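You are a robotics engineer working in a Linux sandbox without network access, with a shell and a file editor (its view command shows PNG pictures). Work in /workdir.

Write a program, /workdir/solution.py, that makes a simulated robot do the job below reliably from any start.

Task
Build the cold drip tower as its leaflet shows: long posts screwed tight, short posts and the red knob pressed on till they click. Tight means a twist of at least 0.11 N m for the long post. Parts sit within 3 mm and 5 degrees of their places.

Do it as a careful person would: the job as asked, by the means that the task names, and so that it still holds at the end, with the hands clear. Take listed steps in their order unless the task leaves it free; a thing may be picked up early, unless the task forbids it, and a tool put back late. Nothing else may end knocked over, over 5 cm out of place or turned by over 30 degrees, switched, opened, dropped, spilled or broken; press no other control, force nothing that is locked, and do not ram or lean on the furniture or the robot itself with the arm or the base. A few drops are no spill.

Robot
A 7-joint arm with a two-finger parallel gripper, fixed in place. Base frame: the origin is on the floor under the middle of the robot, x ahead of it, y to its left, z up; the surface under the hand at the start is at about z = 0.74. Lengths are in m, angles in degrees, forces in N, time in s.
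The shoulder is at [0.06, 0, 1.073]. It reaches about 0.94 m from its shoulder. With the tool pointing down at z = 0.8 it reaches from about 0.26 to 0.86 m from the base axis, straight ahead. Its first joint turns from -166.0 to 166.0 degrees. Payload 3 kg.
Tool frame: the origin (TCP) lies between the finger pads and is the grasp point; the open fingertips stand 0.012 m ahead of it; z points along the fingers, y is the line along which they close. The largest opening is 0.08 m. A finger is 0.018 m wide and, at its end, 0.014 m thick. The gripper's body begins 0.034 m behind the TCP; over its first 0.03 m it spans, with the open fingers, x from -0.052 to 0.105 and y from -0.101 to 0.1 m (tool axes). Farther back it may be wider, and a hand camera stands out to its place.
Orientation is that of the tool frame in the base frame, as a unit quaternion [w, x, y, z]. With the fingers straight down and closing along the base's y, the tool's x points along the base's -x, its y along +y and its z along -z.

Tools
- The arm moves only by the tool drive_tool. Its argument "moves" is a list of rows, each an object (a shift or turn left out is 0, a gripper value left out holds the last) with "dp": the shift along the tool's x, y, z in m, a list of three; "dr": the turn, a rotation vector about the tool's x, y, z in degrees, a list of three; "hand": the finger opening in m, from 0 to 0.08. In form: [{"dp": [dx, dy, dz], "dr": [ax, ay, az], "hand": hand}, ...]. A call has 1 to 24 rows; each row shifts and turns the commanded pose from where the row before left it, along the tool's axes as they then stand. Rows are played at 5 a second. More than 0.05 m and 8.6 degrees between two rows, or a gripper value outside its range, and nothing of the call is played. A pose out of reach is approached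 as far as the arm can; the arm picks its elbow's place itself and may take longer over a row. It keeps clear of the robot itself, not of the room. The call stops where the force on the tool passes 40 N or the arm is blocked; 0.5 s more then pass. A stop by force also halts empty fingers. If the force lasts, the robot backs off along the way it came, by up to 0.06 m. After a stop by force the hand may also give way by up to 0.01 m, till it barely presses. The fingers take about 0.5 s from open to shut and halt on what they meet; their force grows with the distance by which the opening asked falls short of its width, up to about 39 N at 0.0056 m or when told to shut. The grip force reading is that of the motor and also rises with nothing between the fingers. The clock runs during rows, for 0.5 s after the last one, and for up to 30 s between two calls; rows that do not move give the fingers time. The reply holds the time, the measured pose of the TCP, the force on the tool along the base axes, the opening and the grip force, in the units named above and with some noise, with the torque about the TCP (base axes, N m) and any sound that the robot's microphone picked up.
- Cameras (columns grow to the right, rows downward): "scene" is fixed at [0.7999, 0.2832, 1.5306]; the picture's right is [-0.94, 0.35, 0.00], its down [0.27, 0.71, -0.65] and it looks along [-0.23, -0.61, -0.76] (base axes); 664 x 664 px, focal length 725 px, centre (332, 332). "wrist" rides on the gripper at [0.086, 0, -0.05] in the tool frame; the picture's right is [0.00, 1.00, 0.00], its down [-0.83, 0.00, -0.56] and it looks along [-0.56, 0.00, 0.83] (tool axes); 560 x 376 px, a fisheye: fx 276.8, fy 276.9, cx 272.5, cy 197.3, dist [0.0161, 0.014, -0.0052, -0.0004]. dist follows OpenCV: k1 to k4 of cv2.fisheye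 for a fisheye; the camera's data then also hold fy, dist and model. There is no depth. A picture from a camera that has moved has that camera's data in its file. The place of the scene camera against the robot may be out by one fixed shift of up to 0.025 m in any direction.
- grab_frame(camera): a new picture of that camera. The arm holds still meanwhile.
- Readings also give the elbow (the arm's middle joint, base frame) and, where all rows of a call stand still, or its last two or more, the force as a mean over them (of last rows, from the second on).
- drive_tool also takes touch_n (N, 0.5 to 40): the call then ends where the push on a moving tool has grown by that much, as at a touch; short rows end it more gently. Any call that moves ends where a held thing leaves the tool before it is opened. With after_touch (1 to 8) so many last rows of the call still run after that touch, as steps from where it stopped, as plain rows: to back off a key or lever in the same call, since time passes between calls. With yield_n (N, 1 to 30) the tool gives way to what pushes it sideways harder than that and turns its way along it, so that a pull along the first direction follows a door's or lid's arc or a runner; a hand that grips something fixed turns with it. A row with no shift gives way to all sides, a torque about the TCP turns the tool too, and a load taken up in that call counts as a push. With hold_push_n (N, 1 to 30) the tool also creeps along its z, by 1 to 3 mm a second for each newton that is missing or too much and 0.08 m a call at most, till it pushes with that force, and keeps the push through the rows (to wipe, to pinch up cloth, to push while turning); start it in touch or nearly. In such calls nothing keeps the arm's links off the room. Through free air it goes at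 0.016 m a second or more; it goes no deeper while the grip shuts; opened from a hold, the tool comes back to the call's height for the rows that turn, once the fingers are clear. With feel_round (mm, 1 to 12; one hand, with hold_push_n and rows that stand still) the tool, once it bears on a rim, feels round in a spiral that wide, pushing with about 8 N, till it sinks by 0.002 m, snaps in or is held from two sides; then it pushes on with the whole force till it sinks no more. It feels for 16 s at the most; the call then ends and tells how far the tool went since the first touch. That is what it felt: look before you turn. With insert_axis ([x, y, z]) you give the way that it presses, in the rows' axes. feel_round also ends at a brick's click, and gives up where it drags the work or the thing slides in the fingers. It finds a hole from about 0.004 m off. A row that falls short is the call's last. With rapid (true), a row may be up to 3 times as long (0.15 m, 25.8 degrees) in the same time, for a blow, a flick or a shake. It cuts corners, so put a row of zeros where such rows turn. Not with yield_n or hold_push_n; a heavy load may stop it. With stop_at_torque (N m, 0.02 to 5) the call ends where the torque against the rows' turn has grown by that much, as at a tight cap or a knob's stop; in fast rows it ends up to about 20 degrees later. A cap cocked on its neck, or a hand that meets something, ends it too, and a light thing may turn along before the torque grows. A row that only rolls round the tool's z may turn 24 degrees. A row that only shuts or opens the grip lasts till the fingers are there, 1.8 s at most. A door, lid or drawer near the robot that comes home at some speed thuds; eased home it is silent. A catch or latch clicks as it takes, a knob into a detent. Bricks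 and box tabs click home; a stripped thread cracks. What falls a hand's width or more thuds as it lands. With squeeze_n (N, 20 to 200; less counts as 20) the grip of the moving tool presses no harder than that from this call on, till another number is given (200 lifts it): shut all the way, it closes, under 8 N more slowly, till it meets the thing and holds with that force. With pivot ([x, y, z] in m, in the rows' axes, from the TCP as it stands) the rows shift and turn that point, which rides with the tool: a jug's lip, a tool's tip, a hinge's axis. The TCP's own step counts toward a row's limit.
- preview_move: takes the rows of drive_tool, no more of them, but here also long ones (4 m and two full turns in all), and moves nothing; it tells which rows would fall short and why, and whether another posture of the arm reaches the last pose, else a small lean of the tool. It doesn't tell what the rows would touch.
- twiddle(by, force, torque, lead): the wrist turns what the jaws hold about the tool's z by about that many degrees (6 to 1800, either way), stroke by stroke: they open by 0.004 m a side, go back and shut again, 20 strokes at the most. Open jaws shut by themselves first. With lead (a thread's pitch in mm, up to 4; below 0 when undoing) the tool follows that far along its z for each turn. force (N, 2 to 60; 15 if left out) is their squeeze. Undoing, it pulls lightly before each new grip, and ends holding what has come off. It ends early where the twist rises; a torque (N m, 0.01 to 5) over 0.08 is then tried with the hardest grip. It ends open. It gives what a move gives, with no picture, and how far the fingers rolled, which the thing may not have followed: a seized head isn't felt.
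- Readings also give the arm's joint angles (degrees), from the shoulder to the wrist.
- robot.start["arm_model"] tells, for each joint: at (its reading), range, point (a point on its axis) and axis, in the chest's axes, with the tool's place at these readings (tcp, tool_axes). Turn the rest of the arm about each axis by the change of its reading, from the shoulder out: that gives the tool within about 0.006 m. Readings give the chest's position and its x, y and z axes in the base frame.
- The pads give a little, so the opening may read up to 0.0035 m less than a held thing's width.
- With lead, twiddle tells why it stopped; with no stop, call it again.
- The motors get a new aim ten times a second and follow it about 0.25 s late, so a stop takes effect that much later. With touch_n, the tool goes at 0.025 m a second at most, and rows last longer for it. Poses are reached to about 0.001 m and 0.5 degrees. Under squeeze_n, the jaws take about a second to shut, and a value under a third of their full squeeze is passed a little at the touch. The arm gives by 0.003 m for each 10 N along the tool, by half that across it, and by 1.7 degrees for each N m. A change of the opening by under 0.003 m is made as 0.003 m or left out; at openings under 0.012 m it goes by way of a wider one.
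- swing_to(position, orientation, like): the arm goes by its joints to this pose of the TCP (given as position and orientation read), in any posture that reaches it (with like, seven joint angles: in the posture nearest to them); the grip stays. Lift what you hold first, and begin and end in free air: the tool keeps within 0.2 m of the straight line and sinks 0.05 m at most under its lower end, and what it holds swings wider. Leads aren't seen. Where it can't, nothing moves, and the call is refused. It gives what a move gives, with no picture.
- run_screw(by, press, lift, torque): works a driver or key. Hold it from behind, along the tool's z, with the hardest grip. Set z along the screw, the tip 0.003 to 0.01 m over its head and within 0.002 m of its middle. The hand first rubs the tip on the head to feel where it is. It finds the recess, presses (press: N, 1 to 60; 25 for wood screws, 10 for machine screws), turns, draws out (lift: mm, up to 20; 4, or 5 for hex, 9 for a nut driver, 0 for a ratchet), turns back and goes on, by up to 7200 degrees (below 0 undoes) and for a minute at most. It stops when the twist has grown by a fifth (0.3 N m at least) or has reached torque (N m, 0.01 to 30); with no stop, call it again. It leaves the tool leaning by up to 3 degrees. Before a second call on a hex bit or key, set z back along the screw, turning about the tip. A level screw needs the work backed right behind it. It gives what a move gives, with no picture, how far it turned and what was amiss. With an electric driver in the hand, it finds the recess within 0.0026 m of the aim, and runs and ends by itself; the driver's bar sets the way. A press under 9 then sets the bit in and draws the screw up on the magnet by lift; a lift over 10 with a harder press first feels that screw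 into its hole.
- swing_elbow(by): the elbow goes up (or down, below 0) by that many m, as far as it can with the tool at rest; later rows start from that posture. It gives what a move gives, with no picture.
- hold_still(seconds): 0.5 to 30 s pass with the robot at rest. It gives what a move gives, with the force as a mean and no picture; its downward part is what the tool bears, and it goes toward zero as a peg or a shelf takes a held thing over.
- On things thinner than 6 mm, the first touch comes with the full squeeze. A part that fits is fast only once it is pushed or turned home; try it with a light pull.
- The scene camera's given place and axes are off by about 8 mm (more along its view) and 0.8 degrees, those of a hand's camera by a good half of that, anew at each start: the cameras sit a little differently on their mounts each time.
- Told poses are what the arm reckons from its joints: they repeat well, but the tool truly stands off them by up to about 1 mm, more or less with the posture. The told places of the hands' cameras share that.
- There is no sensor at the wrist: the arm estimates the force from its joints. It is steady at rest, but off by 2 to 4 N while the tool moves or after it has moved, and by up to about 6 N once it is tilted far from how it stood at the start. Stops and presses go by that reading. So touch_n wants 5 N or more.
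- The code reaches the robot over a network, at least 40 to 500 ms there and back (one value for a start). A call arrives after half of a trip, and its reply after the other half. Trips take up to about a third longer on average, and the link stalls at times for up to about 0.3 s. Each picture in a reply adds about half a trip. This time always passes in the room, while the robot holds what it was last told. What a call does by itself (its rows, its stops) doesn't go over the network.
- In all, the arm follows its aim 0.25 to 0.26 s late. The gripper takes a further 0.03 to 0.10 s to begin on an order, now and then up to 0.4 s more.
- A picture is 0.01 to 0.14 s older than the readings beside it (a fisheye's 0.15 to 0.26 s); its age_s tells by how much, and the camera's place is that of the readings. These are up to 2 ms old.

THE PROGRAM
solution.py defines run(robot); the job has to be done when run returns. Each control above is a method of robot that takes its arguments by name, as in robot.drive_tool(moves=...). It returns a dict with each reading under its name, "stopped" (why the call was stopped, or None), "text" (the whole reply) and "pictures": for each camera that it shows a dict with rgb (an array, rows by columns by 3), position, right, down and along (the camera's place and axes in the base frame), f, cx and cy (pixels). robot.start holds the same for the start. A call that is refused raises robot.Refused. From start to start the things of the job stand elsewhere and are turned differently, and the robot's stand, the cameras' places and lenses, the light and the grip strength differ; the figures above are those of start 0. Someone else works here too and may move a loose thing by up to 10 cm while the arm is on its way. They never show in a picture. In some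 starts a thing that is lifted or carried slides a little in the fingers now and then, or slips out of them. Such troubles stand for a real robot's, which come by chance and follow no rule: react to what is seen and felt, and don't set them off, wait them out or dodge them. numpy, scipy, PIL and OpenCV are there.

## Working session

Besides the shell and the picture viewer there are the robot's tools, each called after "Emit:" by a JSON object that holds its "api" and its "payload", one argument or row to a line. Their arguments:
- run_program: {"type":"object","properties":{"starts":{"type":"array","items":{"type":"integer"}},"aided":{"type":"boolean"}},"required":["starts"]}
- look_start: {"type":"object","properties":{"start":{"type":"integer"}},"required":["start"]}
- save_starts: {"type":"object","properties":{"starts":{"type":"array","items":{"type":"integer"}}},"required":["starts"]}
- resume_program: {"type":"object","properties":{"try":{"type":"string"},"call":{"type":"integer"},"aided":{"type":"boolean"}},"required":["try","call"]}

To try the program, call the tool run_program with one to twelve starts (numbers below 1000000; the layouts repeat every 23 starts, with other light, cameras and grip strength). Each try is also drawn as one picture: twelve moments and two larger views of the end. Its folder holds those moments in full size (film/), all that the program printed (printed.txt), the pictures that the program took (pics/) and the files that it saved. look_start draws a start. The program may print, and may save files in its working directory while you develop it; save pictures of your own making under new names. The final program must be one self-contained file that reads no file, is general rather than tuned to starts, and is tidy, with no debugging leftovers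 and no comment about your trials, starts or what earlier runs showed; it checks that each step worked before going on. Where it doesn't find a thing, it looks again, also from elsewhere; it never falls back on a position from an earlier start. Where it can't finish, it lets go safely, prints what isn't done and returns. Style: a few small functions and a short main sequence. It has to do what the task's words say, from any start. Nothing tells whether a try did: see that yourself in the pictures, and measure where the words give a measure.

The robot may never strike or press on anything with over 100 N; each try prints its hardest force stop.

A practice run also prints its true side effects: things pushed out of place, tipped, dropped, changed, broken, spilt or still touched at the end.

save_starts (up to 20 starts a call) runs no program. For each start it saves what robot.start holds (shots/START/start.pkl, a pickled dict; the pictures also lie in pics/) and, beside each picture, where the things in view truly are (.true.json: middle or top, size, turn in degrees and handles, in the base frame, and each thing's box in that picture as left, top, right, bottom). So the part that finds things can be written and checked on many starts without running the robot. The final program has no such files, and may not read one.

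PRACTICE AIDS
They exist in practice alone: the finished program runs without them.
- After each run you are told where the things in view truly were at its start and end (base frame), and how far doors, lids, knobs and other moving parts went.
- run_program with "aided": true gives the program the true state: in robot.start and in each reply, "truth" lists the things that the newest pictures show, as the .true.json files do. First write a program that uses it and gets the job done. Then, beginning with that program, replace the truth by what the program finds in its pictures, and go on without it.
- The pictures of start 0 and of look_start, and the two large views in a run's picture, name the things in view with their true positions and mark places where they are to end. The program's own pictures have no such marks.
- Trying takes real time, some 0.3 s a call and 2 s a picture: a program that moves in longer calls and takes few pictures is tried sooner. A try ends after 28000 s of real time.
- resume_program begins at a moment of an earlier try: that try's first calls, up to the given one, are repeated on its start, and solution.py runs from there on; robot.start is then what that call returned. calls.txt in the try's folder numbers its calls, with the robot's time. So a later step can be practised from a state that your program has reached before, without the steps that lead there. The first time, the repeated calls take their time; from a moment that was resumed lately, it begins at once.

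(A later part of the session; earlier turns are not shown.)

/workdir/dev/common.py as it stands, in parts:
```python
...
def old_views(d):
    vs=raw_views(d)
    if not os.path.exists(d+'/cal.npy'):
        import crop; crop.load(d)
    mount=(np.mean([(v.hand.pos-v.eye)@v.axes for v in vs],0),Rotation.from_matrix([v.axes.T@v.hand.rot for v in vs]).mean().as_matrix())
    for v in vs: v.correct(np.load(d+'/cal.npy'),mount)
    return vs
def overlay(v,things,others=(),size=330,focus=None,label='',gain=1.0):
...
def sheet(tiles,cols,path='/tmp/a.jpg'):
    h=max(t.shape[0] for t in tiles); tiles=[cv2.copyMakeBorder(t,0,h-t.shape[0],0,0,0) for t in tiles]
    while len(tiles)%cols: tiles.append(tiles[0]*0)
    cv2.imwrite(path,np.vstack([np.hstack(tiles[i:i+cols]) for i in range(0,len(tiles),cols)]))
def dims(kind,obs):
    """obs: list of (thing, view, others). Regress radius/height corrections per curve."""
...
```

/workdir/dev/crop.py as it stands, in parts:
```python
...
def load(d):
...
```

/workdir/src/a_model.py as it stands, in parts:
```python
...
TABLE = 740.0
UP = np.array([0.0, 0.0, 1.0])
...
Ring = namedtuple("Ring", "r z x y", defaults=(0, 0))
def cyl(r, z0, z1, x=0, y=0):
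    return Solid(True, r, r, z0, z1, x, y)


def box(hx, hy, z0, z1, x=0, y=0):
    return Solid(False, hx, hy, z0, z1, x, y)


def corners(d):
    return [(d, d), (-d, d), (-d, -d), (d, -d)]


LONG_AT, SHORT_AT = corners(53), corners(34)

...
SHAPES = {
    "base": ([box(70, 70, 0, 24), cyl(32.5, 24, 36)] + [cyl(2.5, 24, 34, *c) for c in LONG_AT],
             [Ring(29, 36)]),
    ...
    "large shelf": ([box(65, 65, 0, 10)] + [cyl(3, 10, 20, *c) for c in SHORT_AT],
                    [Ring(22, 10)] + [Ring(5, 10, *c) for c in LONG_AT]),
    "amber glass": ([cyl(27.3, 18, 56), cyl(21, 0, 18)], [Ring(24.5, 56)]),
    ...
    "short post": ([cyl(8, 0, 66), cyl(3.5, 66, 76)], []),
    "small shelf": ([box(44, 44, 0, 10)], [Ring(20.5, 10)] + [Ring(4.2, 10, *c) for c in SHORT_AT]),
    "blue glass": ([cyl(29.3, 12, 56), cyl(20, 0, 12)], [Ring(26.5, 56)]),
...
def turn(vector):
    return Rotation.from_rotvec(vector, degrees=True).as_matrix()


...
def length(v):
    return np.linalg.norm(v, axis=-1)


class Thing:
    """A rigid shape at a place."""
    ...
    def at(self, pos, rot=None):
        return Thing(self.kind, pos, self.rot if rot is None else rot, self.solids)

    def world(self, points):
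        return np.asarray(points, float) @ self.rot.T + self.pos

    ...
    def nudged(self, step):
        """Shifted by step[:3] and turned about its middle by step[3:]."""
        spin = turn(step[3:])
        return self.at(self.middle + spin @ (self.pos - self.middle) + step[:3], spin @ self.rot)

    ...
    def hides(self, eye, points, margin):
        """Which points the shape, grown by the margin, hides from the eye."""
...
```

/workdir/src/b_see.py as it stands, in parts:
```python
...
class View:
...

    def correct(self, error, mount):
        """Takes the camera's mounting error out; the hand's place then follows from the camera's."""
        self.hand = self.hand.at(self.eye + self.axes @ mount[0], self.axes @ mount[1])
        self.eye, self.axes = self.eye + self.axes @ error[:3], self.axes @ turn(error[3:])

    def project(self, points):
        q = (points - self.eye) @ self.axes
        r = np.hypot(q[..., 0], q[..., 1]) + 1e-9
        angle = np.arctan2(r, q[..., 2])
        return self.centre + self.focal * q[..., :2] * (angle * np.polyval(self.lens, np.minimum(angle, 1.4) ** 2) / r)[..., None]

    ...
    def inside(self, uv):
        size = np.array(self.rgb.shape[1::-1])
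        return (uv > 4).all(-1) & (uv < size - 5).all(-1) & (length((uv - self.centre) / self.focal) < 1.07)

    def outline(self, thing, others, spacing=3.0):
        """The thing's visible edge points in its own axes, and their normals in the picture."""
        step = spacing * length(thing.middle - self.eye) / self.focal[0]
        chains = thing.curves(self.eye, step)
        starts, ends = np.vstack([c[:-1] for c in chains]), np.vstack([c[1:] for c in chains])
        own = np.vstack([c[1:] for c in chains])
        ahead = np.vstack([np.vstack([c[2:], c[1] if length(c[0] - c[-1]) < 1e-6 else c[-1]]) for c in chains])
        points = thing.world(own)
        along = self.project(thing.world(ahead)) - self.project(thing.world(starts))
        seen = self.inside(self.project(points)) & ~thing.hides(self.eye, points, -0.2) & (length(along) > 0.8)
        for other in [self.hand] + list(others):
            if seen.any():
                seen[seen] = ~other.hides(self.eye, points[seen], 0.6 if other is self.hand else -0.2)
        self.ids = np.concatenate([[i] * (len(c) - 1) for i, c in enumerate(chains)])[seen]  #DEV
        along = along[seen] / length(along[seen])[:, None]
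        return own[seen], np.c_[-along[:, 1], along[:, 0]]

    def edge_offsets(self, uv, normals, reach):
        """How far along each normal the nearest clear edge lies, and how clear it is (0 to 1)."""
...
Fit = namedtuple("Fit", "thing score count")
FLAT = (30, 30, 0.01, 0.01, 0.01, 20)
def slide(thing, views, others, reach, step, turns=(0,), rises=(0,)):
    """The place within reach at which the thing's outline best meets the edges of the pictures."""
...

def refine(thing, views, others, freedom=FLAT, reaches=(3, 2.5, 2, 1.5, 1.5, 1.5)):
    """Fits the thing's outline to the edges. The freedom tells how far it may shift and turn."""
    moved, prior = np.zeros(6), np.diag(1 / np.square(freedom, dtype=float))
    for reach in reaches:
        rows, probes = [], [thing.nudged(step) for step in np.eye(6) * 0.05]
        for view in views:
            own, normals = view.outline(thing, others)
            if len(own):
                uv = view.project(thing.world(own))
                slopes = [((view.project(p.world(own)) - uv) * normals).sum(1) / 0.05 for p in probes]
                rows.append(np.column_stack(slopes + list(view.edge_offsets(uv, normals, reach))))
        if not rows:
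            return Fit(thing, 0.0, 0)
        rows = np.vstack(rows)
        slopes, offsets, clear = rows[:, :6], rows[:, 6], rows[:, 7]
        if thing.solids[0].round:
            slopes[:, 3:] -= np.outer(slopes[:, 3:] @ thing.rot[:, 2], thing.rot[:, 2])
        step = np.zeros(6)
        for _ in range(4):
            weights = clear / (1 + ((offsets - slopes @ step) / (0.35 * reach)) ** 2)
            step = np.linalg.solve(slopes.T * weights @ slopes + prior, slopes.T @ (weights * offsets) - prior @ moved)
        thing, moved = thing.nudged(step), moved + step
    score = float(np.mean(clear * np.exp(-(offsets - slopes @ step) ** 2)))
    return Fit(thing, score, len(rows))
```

View /tmp/a.jpg

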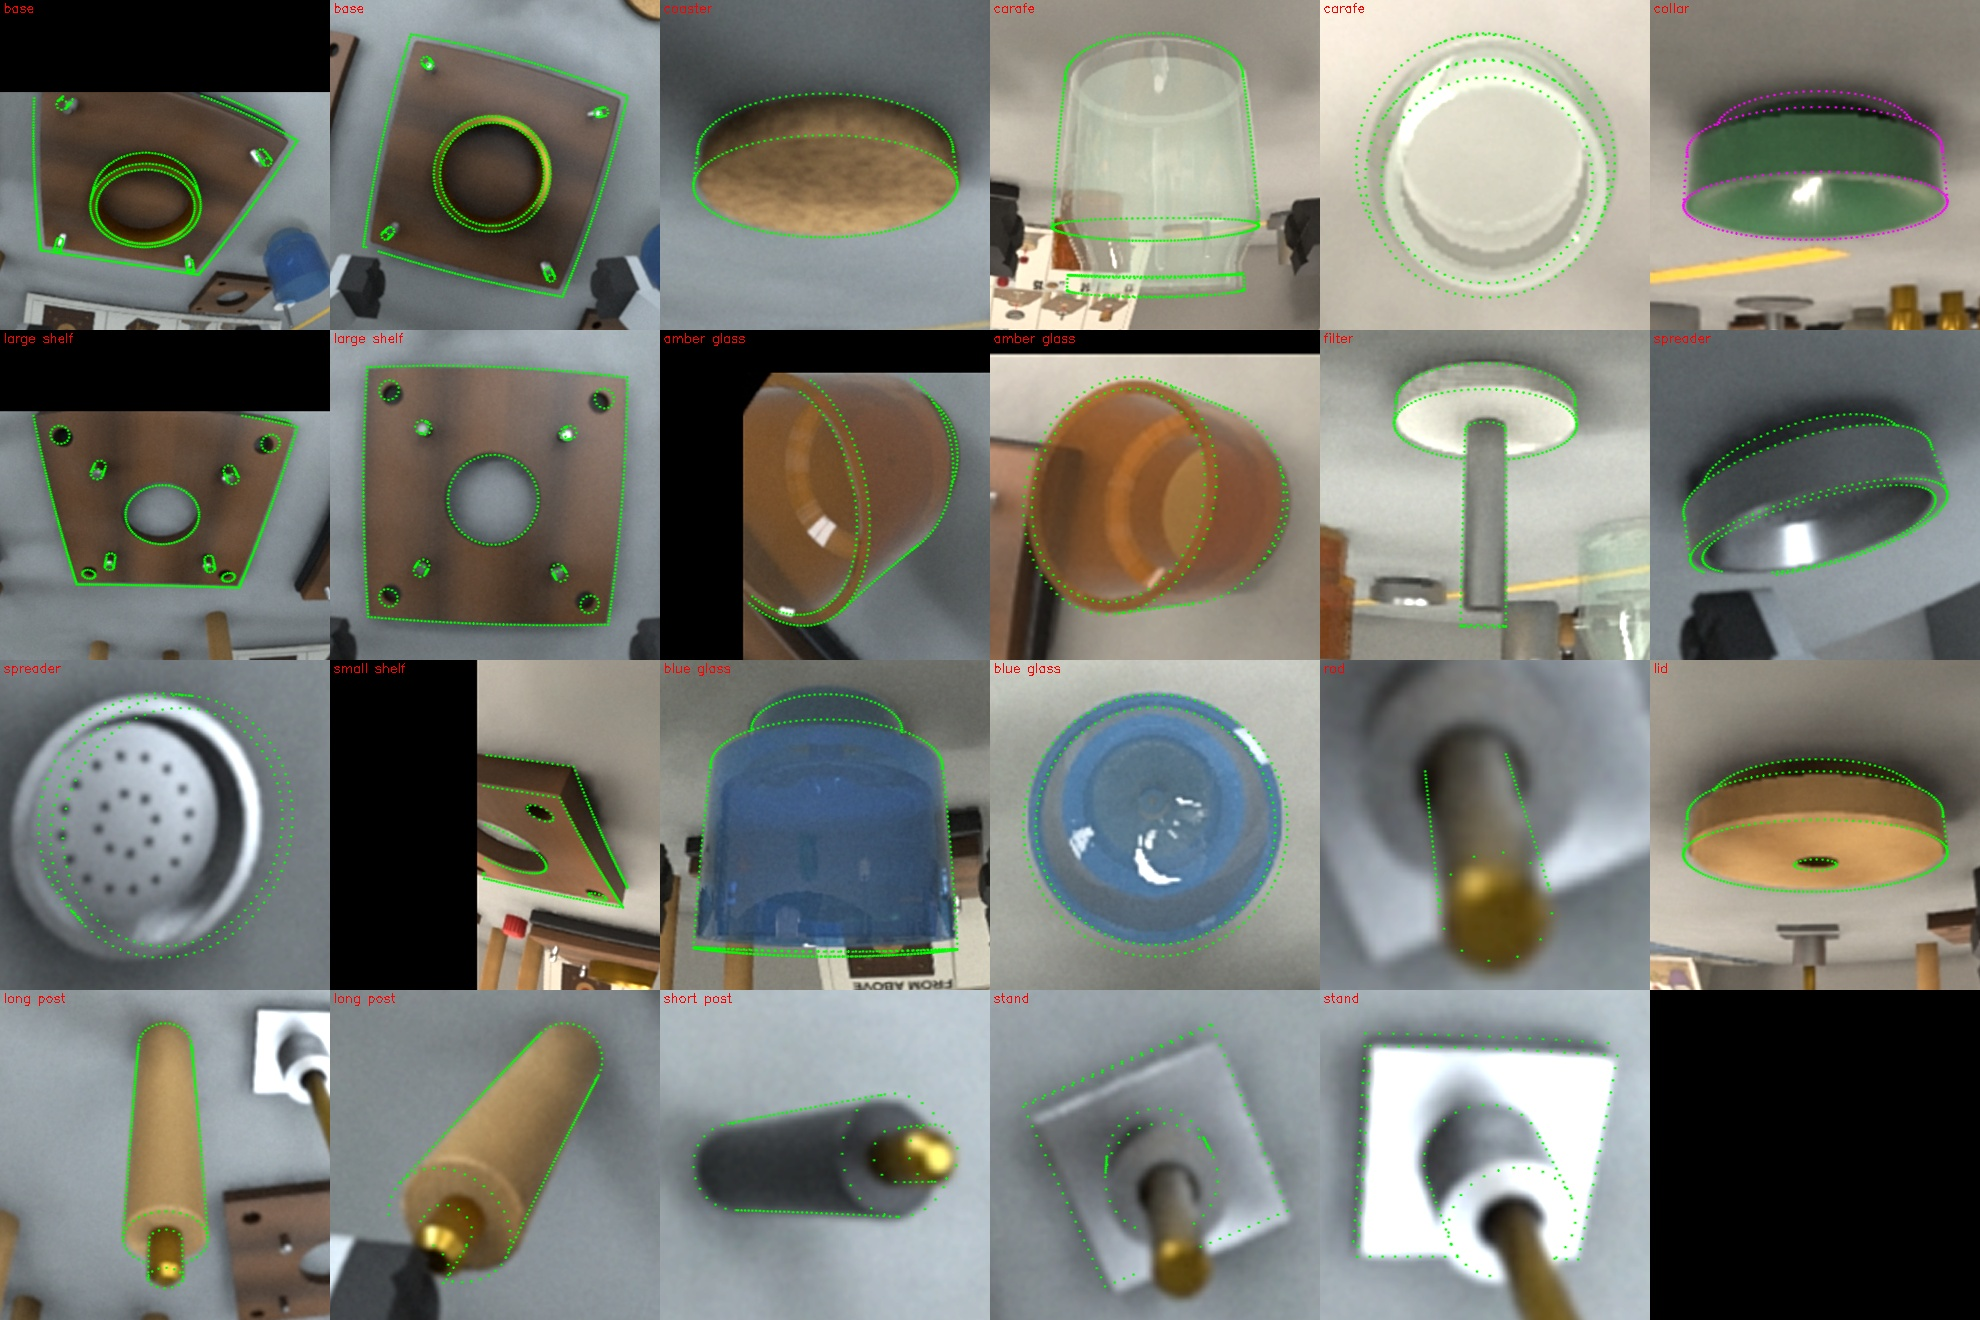

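```bash
cd /workdir; python3 - <<'E'
s=open('src/b_see.py').read()
a=s.index('def refine(')
s=s[:a]+'''def edge_rows(thing, view, others, reach):
    """One row for each edge point: how it moves with the thing (6), how far off it is, how clear it is."""
    own, normals = view.outline(thing, others)
    if not len(own):
        return np.zeros((0, 8))
    uv = view.project(thing.world(own))
    slopes = np.column_stack([((view.project(thing.nudged(step).world(own)) - uv) * normals).sum(1) / 0.05
                              for step in np.eye(6) * 0.05])
    if thing.solids[0].round:
        slopes[:, 3:] -= np.outer(slopes[:, 3:] @ thing.rot[:, 2], thing.rot[:, 2])
    return np.column_stack([slopes, *view.edge_offsets(uv, normals, reach)])


def solve(slopes, offsets, clear, freedom, moved, scale):
    """A robust least-squares step, held back by the freedom of each unknown."""
    step, prior = np.zeros(len(moved)), np.diag(1 / np.square(freedom, dtype=float))
    for _ in range(4):
        weights = clear / (1 + ((offsets - slopes @ step) / scale) ** 2)
        step = np.linalg.solve(slopes.T * weights @ slopes + prior, slopes.T @ (weights * offsets) - prior @ moved)
    return step


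def refine(thing, views, others, freedom=FLAT, reaches=(3, 2.5, 2, 1.5, 1.5)):
    """Fits the thing's outline to the edges. The freedom tells how far it may shift and turn."""
    moved = np.zeros(6)
    for reach in reaches:
        rows = np.vstack([edge_rows(thing, view, others, reach) for view in views] + [np.zeros((0, 8))])
        if not len(rows):
            return Fit(thing, 0.0, 0)
        slopes, offsets, clear = rows[:, :6], rows[:, 6], rows[:, 7]
        step = solve(slopes, offsets, clear, freedom, moved, 0.35 * reach)
        thing, moved = thing.nudged(step), moved + step
    return Fit(thing, float(np.mean(clear * np.exp(-(offsets - slopes @ step) ** 2))), len(rows))


# ---------------------------------------------------------------- the camera's mounting

def match_features(views):
    """Pairs of rays to the same spot: the two views' numbers and the two rays in the camera's axes."""
    sift, found, pairs = cv2.SIFT_create(contrastThreshold=0.015), [], []
    for view in views:
        spots, marks = sift.detectAndCompute(cv2.cvtColor(view.rgb, cv2.COLOR_RGB2GRAY), None)
        uv = np.array([spot.pt for spot in spots]) - 0.25
        rays = view.rays(uv)
        keep = view.inside(uv) & ~view.hand.hides(view.eye, view.eye + 200 * rays @ view.axes.T, 6)
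        found.append((rays[keep], marks[keep]))
    for i, j in combinations(range(len(views)), 2):
        for near in cv2.BFMatcher().knnMatch(found[i][1], found[j][1], k=2):
            if len(near) == 2 and near[0].distance < 0.75 * near[1].distance:
                pairs.append(np.r_[i, j, found[i][0][near[0].queryIdx], found[j][0][near[0].trainIdx]])
    return np.array(pairs)


def intersect(views, pairs, error):
    """Where the paired rays meet, by how many pixels they miss, and whether they meet plausibly."""
    axes = np.array([view.axes for view in views])
    eyes, axes = np.array([view.eye for view in views]) + axes @ error[:3], axes @ turn(error[3:])
    i, j = pairs[:, :2].astype(int).T
    a, b = np.einsum("nij,nj->ni", axes[i], pairs[:, 2:5]), np.einsum("nij,nj->ni", axes[j], pairs[:, 5:])
    gap, normal = eyes[j] - eyes[i], np.cross(a, b)
    sine = length(normal) + 1e-9
    s, t = ((np.cross(gap, ray) * normal).sum(1) / sine ** 2 for ray in (b, a))
    points = eyes[i] + a * s[:, None]
    miss = (gap * normal).sum(1) / sine / np.hypot(s, t) * views[0].focal[0]
    return points, miss, (np.minimum(s, t) > 110) & (s < 800) & (sine > 0.12) & (points[:, 2] > TABLE - 40)


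def error_from_features(views, pairs):
    """The camera's shift and turn on its mount, roughly."""
    error = np.zeros(6)
    _, miss, sound = intersect(views, pairs, error)
    pairs = pairs[sound & (abs(miss) < 20)]
    for scale in (4, 1, 0.4):
        error = least_squares(lambda e: np.r_[intersect(views, pairs, e)[1], e[:3] / 40], error,
                              loss="cauchy", f_scale=scale).x
    return error


def error_from_edges(views, things, reach):
    """What is left of the camera's error, and the table's height, from one fit of all things in all views."""
    blocks, size = [], 7 + 6 * len(views) + 3 * len(things)
    for (i, view), (j, thing) in product(enumerate(views), enumerate(things)):
        rows = edge_rows(thing, view, neighbours(thing, things), reach)
        lever = np.cross(thing.middle - view.eye, view.axes.T).T * np.pi / 180
        block = np.zeros((len(rows), size + 2))
        block[:, :6] = np.c_[-rows[:, :3] @ view.axes, rows[:, :3] @ lever - rows[:, 3:6] @ view.axes]
        block[:, 6] = rows[:, 2]
        block[:, 7 + 6 * i:13 + 6 * i] = block[:, :6]
        block[:, 7 + 6 * len(views) + 3 * j + np.arange(3)] = rows[:, [0, 1, 5]]
        block[:, size:] = rows[:, 6:]
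        blocks.append(block)
    rows = np.vstack(blocks)
    freedom = [9] * 7 + [0.15, 0.15, 0.15, 0.015, 0.015, 0.015] * len(views) + [5] * (3 * len(things))
    step = solve(rows[:, :size], rows[:, size], rows[:, -1] / 4, freedom, np.zeros(size), 0.35 * reach)
    for thing, (x, y, yaw) in zip(things, step[7 + 6 * len(views):].reshape(-1, 3)):
        thing.take_place(thing.nudged(np.r_[x, y, step[6], 0, 0, yaw]))
    error_from_edges.step = step  #DEV
    return step[:6]


def neighbours(thing, things, within=190):
    return [t for t in things if t is not thing and length(t.pos[:2] - thing.pos[:2]) < within - 80 + t.radius + thing.radius]
'''
s=s.replace('''    def correct(self, error, mount):
        """Takes the camera's mounting error out; the hand's place then follows from the camera's."""
        self.hand = self.hand.at(self.eye + self.axes @ mount[0], self.axes @ mount[1])
''','''    def correct(self, error):
        """Shifts and turns the camera in its own axes."""
''')
s=s.replace('''        starts, ends = np.vstack([c[:-1] for c in chains]), np.vstack([c[1:] for c in chains])
        own = np.vstack([c[1:] for c in chains])
''','''        starts, own = np.vstack([c[:-1] for c in chains]), np.vstack([c[1:] for c in chains])
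''')
s=s.replace("""        step = spacing * length""","""        if (thing.middle - self.eye) @ self.axes[:, 2] < 0.25 * length(thing.middle - self.eye):
            return np.zeros((0, 3)), np.zeros((0, 2))
        step = spacing * length""")
open('src/b_see.py','w').write(s)
s=open('src/a_model.py').read()
s=s.replace('''    def world(self''','''    def take_place(self, other):
        self.pos, self.rot = other.pos, other.rot

    def world(self''')
s=s.replace("corners(53), corners(34)","corners(52), corners(33)")
s=s.replace("box(70, 70, 0, 24), cyl(32.5, 24, 36)] + [cyl(2.5, 24, 34,","box(70, 70, 0, 20), cyl(33, 22, 36)] + [cyl(2.5, 22, 32,")
s=s.replace("Ring(22, 10)","Ring(22.8, 10)").replace("Ring(20.5, 10)","Ring(20.8, 10)")
open('src/a_model.py','w').write(s)
s=open('dev/common.py').read()
s=s.replace("v.correct(np.load(d+'/cal.npy'),mount)","v.correct(np.load(d+'/cal.npy'))")
open('dev/common.py','w').write(s)
E
cat > dev/dims.py <<'E'
from common import *
obs={}; tiles=[]
for d in ['runs/005_start8','runs/005_start17','runs/006_start9']:
    vs=old_views(d); things={}
    if '17' in d: vs=vs[:-2]
    for v in vs[::-1]:
        for t in v.truth:
            if not any(o.kind==t.kind and (length(o.pos-t.pos)<20 or 'post' not in t.kind) for o in things.values()): things[len(things)]=t
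    things=list(things.values()); rod=[t for t in things if t.kind=='rod'][0]
    things.append(slide(Thing('stand',rod.pos-UP*6),vs,[rod],2,1,range(0,90,5)))
    tot=0; p0=np.array([t.pos for t in things])
    for reach in (3,2,2,1.5):
        e=error_from_edges(vs,things,reach); tot=tot+e
        for v in vs: v.correct(e)
    sl=error_from_edges.step[7:7+6*len(vs)].reshape(-1,6)
    dp=np.array([t.pos for t in things])-p0
    print(d,tot,'table',things[1].pos[2],'slack',sl.std(0),'pos',dp.mean(0),dp.std(0))
    for v,s in zip(vs,sl): v.correct(s)
    for t in things:
        others=neighbours(t,things)
        near=sorted([v for v in vs if v.inside(v.project(t.middle))],key=lambda v:length(v.eye-t.middle))[:4]
        for v in near:
            g=refine(t,[v],others,(.1,.1,.05,.01,.01,.1)).thing
            obs.setdefault(t.kind,[]).append((g,v,others))
pickle.dump({k:[(t.pos,t.rot,v.eye,v.axes,v.rgb) for t,v,_ in o] for k,o in obs.items()},open('/tmp/obs.pkl','wb'))
for k,o in obs.items():
    o.sort(key=lambda a:length(a[1].eye-a[0].middle)); dims(k,o[:6])
    for t,v,others in (o[0],o[2]) if k in('base','amber glass','blue glass','carafe','filter','large shelf','long post','spreader') else o[:1]: tiles.append(overlay(v,[t],others,focus=t,label=k,gain=1.4))
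sheet(tiles,6)
E
python3 dev/dims.py | grep -v "side\|stand"
```

```text
runs/005_start8 [ 0.27 -0.94 -1.13 -0.14 -0.01 -0.02] table 738.7164079416036 slack [0.05 0.06 0.04 0.   0.   0.  ] pos [ 0.62  1.6  -1.28] [0.6  0.78 0.  ]
runs/005_start17 [ 0.05 -0.66 -0.16 -0.03 -0.01 -0.01] table 738.1566977692272 slack [0.07 0.09 0.04 0.   0.   0.  ] pos [-0.98  0.22 -1.84] [0.72 0.72 0.  ]
runs/006_start9 [-0.07 -0.96 -1.32 -0.21  0.04  0.  ] table 737.6018413258339 slack [0.08 0.08 0.03 0.   0.   0.  ] pos [ 0.65 -1.06 -2.4 ] [0.64 0.74 0.  ]
   base         ring r29 z36       n=  789 dr=-0.06 dz=-0.54 dpos= 0.00 support=0.66
   base         sq 70 z0           n=  343 dr= 0.00 dz= 0.24 dpos= 0.00 support=0.62
   base         sq 70 z20          n= 2375 dr=-1.83 dz= 0.56 dpos= 0.00 support=0.57
   base         circ r33 z22       n=  316 dr=-0.26 dz=-0.08 dpos= 0.00 support=0.69
   base         circ r33 z36       n=  900 dr= 0.19 dz=-0.10 dpos= 0.00 support=0.64
   base         circ r2.5 z22      n=  164 dr= 0.10 dz=-0.51 dpos=-0.65 support=0.43
   base         circ r2.5 z32      n=  253 dr=-0.23 dz= 0.94 dpos=-0.72 support=0.29
   coaster      circ r27.5 z0      n=  396 dr=-0.16 dz= 0.31 dpos= 0.00 support=0.51
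   coaster      circ r27.5 z8      n= 1044 dr=-0.20 dz=-0.08 dpos= 0.00 support=0.54
   carafe       ring r19.5 z60     n=  510 dr= 0.16 dz= 0.38 dpos= 0.00 support=0.24
   carafe       circ r27 z0        n=  456 dr=-0.56 dz= 0.92 dpos= 0.00 support=0.15
   carafe       circ r27 z44       n=  716 dr=-0.26 dz=-0.12 dpos= 0.00 support=0.11
   carafe       circ r22.5 z56     n=  445 dr=-0.09 dz=-0.06 dpos= 0.00 support=0.20
   carafe       circ r22.5 z60     n=  612 dr=-0.30 dz= 0.21 dpos= 0.00 support=0.21
   collar       circ r23 z5        n=  418 dr= 0.03 dz= 0.86 dpos= 0.00 support=0.46
   collar       circ r23 z15       n=  910 dr= 0.01 dz=-0.02 dpos= 0.00 support=0.78
   collar       circ r18 z0        n=  164 dr=-0.90 dz= 0.65 dpos= 0.00 support=0.46
   large shelf  ring r22.8 z10     n=  672 dr= 0.39 dz=-0.28 dpos= 0.00 support=0.61
   large shelf  ring r5 z10        n=  542 dr=-0.14 dz= 0.09 dpos=-0.95 support=0.74
   large shelf  sq 65 z0           n=  432 dr= 0.20 dz= 1.43 dpos= 0.00 support=0.79
   large shelf  sq 65 z10          n= 2254 dr=-0.02 dz=-0.28 dpos= 0.00 support=0.73
   large shelf  circ r3 z10        n=  191 dr=-0.29 dz= 0.47 dpos= 0.03 support=0.60
   large shelf  circ r3 z20        n=  312 dr=-0.11 dz=-0.63 dpos= 0.01 support=0.56
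   amber glass  ring r24.5 z56     n=  676 dr=-0.25 dz=-0.67 dpos= 0.00 support=0.44
   amber glass  circ r27.3 z18     n=  420 dr=-0.34 dz= 0.37 dpos= 0.00 support=0.42
   amber glass  circ r27.3 z56     n=  750 dr=-0.18 dz=-0.12 dpos= 0.00 support=0.65
   amber glass  circ r21 z0        n=  187 dr= 1.30 dz= 1.26 dpos= 0.00 support=0.62
   filter       circ r18 z0        n=  324 dr= 0.09 dz= 0.35 dpos= 0.00 support=0.60
   filter       circ r18 z5        n=  672 dr= 0.37 dz= 0.10 dpos= 0.00 support=0.77
   filter       circ r4 z5         n=   89 dr=-0.15 dz= 0.13 dpos= 0.00 support=0.64
   filter       circ r4 z43        n=  137 dr=-0.66 dz=-0.36 dpos= 0.00 support=0.51
   spreader     ring r24.5 z15     n=  828 dr=-0.58 dz= 0.15 dpos= 0.00 support=0.45
   spreader     circ r27 z5        n=  423 dr= 0.03 dz= 0.73 dpos= 0.00 support=0.39
   spreader     circ r27 z15       n=  916 dr= 0.24 dz=-0.03 dpos= 0.00 support=0.57
   spreader     circ r22 z0        n=   93 dr= 0.60 dz=-0.10 dpos= 0.00 support=0.46
   small shelf  ring r20.8 z10     n=  548 dr= 0.40 dz=-0.20 dpos= 0.00 support=0.76
   small shelf  ring r4.2 z10      n=  402 dr=-0.20 dz= 0.01 dpos= 0.02 support=0.86
   small shelf  sq 44 z0           n=  436 dr=-0.26 dz= 0.46 dpos= 0.00 support=0.83
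   small shelf  sq 44 z10          n= 1449 dr=-0.07 dz=-0.16 dpos= 0.00 support=0.86
   blue glass   ring r26.5 z56     n=  999 dr= 0.74 dz= 0.10 dpos= 0.00 support=0.31
   blue glass   circ r29.3 z12     n=  416 dr=-0.58 dz=-0.03 dpos= 0.00 support=0.27
   blue glass   circ r29.3 z56     n= 1102 dr=-0.46 dz=-0.03 dpos= 0.00 support=0.47
   blue glass   circ r20 z0        n=  101 dr=-0.51 dz=-0.49 dpos= 0.00 support=0.57
   rod          circ r4 z71        n=  120 dr=-0.23 dz=-0.35 dpos= 0.00 support=0.50
   lid          ring r4.7 z14      n=  163 dr=-0.39 dz= 0.18 dpos= 0.00 support=0.70
   lid          circ r29 z5        n=  422 dr=-0.33 dz= 0.70 dpos= 0.00 support=0.61
   lid          circ r29 z14       n= 1013 dr=-0.13 dz=-0.29 dpos= 0.00 support=0.69
   lid          circ r24 z0        n=  109 dr= 0.21 dz= 0.21 dpos= 0.00 support=0.69
   long post    circ r11 z0        n=  197 dr=-0.21 dz= 0.15 dpos= 0.00 support=0.78
   long post    circ r11 z105      n=  231 dr= 0.03 dz=-0.43 dpos= 0.00 support=0.61
   long post    circ r4.3 z105     n=   58 dr=-0.23 dz= 0.44 dpos= 0.00 support=0.83
   long post    circ r4.3 z117     n=   85 dr=-0.01 dz= 0.14 dpos= 0.00 support=0.65
   short post   circ r8 z0         n=  149 dr=-0.38 dz= 0.13 dpos= 0.00 support=0.76
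   short post   circ r8 z66        n=  147 dr=-0.95 dz=-1.67 dpos= 0.00 support=0.30
   short post   circ r3.5 z66      n=   43 dr=-0.51 dz=-0.03 dpos= 0.00 support=0.25
   short post   circ r3.5 z76      n=   72 dr=-0.15 dz=-0.28 dpos= 0.00 support=0.40
```

```bash
cd /workdir && ls && ls src dev runs && cat src/a_model.py
```

```text
dev
pics
runs
shots
solution.py
src
start0
dev:
cal0.py
common.py
crop.py
dims.py
leaf.py
lib0.py
lib1.py
mont.py
top.py

runs:
003_start1
004_start17
004_start8
005_start11
005_start17
005_start8
006_start1
006_start6
006_start9
007_start23
007_start25
007_start28
007_start30
007_start35
007_start37
007_start41
007_start43

src:
a_model.py
b_see.py
"""Builds the cold drip tower of the leaflet.

Lengths are in mm and angles in degrees, except where they pass to or from the robot.
"""
from collections import namedtuple
from itertools import combinations, product

import cv2
import numpy as np
from scipy.optimize import least_squares
from scipy.spatial.transform import Rotation

TABLE = 740.0
UP = np.array([0.0, 0.0, 1.0])
SHOULDER = np.array([60.0, 0.0, 1073.0])


class Trouble(Exception):
    """A step did not work."""


# ---------------------------------------------------------------- shapes

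Solid = namedtuple("Solid", "round hx hy z0 z1 x y")
Ring = namedtuple("Ring", "r z x y", defaults=(0, 0))


def cyl(r, z0, z1, x=0, y=0):
    return Solid(True, r, r, z0, z1, x, y)


def box(hx, hy, z0, z1, x=0, y=0):
    return Solid(False, hx, hy, z0, z1, x, y)


def corners(d):
    return [(d, d), (-d, d), (-d, -d), (d, -d)]


LONG_AT, SHORT_AT = corners(52), corners(33)

# Each kind of part: its solids, and further circles that show on it. The origin is under its middle.
SHAPES = {
    "base": ([box(70, 70, 0, 20), cyl(33, 22, 36)] + [cyl(2.5, 22, 32, *c) for c in LONG_AT],
             [Ring(29, 36)]),
    "coaster": ([cyl(27.5, 0, 8)], []),
    "carafe": ([cyl(27, 0, 44), cyl(22.5, 56, 60)], [Ring(19.5, 60)]),
    "collar": ([cyl(23, 5, 15), cyl(18, 0, 5)], []),
    "long post": ([cyl(11, 0, 105), cyl(4.3, 105, 117)], []),
    "large shelf": ([box(65, 65, 0, 10)] + [cyl(3, 10, 20, *c) for c in SHORT_AT],
                    [Ring(22.8, 10)] + [Ring(5, 10, *c) for c in LONG_AT]),
    "amber glass": ([cyl(27.3, 18, 56), cyl(21, 0, 18)], [Ring(24.5, 56)]),
    "filter": ([cyl(18, 0, 5), cyl(4, 5, 43)], []),
    "spreader": ([cyl(27, 5, 15), cyl(22, 0, 5)], [Ring(24.5, 15)]),
    "short post": ([cyl(8, 0, 66), cyl(3.5, 66, 76)], []),
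    "small shelf": ([box(44, 44, 0, 10)], [Ring(20.8, 10)] + [Ring(4.2, 10, *c) for c in SHORT_AT]),
    "blue glass": ([cyl(29.3, 12, 56), cyl(20, 0, 12)], [Ring(26.5, 56)]),
    "rod": ([cyl(4, 0, 71)], []),
    "lid": ([cyl(29, 5, 14), cyl(24, 0, 5)], [Ring(4.7, 14)]),
    "knob": ([cyl(10, 0, 16)], []),
    "stand": ([box(20, 20, 0, 5), cyl(10, 5, 26)], []),
}


def turn(vector):
    return Rotation.from_rotvec(vector, degrees=True).as_matrix()


def turn_between(a, b):
    """The rotation vector that takes axes a to axes b, in the axes a."""
    return Rotation.from_matrix(a.T @ b).as_rotvec(degrees=True)


def heading(v):
    return float(np.degrees(np.arctan2(v[1], v[0])))


def azimuth(p):
    return heading(p[:2] - SHOULDER[:2])


def polar(angle, r, z):
    return turn(UP * angle) @ [r, 0, z] + SHOULDER * [1, 1, 0]


def length(v):
    return np.linalg.norm(v, axis=-1)


class Thing:
    """A rigid shape at a place."""

    def __init__(self, kind, pos, rot=None, solids=None):
        self.kind, self.pos = kind, np.array(pos, float)
        self.rot = np.eye(3) if rot is None else rot
        self.solids, self.rings = SHAPES.get(kind, (solids, []))

    def at(self, pos, rot=None):
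        return Thing(self.kind, pos, self.rot if rot is None else rot, self.solids)

    def take_place(self, other):
        self.pos, self.rot = other.pos, other.rot

    def world(self, points):
        return np.asarray(points, float) @ self.rot.T + self.pos

    def local(self, points):
        return (points - self.pos) @ self.rot

    @property
    def height(self):
        return max(s.z1 for s in self.solids)

    @property
    def radius(self):
        return self.solids[0].hx * (1 if self.solids[0].round else 1.42)

    @property
    def middle(self):
        return self.world(UP * self.height / 2)

    @property
    def lean(self):
        return float(np.degrees(np.arccos(np.clip(self.rot[2, 2], -1, 1))))

    def nudged(self, step):
        """Shifted by step[:3] and turned about its middle by step[3:]."""
        spin = turn(step[3:])
        return self.at(self.middle + spin @ (self.pos - self.middle) + step[:3], spin @ self.rot)

    def distance(self, points):
        """How far the points are from the shape; below zero inside it."""
        p, best = self.local(points), np.inf
        for s in self.solids:
            x, y = abs(p[..., 0] - s.x), abs(p[..., 1] - s.y)
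            gaps = [np.hypot(x, y) - s.hx] if s.round else [x - s.hx, y - s.hy]
            gaps = np.array(gaps + [np.maximum(s.z0 - p[..., 2], p[..., 2] - s.z1)])
            outside = np.sqrt((np.maximum(gaps, 0) ** 2).sum(0))
            best = np.minimum(best, outside + np.minimum(gaps.max(0), 0))
        return best

    def hides(self, eye, points, margin):
        """Which points the shape, grown by the margin, hides from the eye."""
        start = self.local(eye)
        way = self.local(points) - start + 1e-9
        hidden = np.zeros(way.shape[:-1], bool)
        for s in self.solids:
            low = np.array([s.x - s.hx, s.y - s.hy, s.z0]) - margin
            high = np.array([s.x + s.hx, s.y + s.hy, s.z1]) + margin
            a, b = (low - start) / way, (high - start) / way
            enter, leave = np.minimum(a, b).max(-1), np.maximum(a, b).min(-1)
            if s.round:
                off = start[:2] - (s.x, s.y)
                flat = (way[..., :2] ** 2).sum(-1)
                mid = -(way[..., :2] @ off) / flat
                half = np.sqrt(np.maximum(mid ** 2 - (off @ off - (s.hx + margin) ** 2) / flat, 0))
                enter, leave = np.maximum(enter, mid - half), np.minimum(leave, mid + half)
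            hidden |= np.maximum(enter, 0) < np.minimum(leave, 1)
        return hidden

    def curves(self, eye, spacing):
        """The edges and outlines as seen from the eye: chains of points in the thing's own axes."""
        def line(a, b):
            return np.linspace(a, b, int(length(np.subtract(a, b)) / spacing) + 2)

        def circle(r, z, x, y):
            a = np.linspace(0, 2 * np.pi, max(9, int(6.3 * r / spacing)))
            return np.c_[x + r * np.cos(a), y + r * np.sin(a), z + 0 * a]

        eye, chains = self.local(eye), [circle(*ring) for ring in self.rings]
        for s in self.solids:
            if s.round:
                chains += [circle(s.hx, z, s.x, s.y) for z in (s.z0, s.z1)]
                off = eye[:2] - (s.x, s.y)
                spread = np.arccos(min(1, s.hx / (length(off) + 1e-9)))
                for a in np.arctan2(off[1], off[0]) + np.array([-spread, spread]):
                    x, y = s.x + s.hx * np.cos(a), s.y + s.hx * np.sin(a)
                    chains.append(line((x, y, s.z0), (x, y, s.z1)))
            else:
                for z, (i, (u, v)) in product((s.z0, s.z1), enumerate(corners(1))):
                    a, b = corners(1)[i - 1]
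                    chains.append(line((s.x + u * s.hx, s.y + v * s.hy, z), (s.x + a * s.hx, s.y + b * s.hy, z)))
        return chains


FITTINGS = [box(12, 15, -88, -51, -41), box(19, 14, -76, -40, 87), box(25, 7, -100, -66, 55), cyl(55, -260, -110)]


def hand_shape(opening):
    """The gripper's body and its fingers, in the tool's axes."""
    solids = [box(20, 101, -62, -35), box(31, 103, -110, -62)]
    for side in (-1, 1):
        y = side * opening / 2
        solids += [box(9.5, 7, -10, 12, 0, y + side * 7), box(10.5, 7, -20, -10, 0, y + side * 14),
                   box(10.5, 7, -35, -20, 0, y + side * 19)]
    return solids
```

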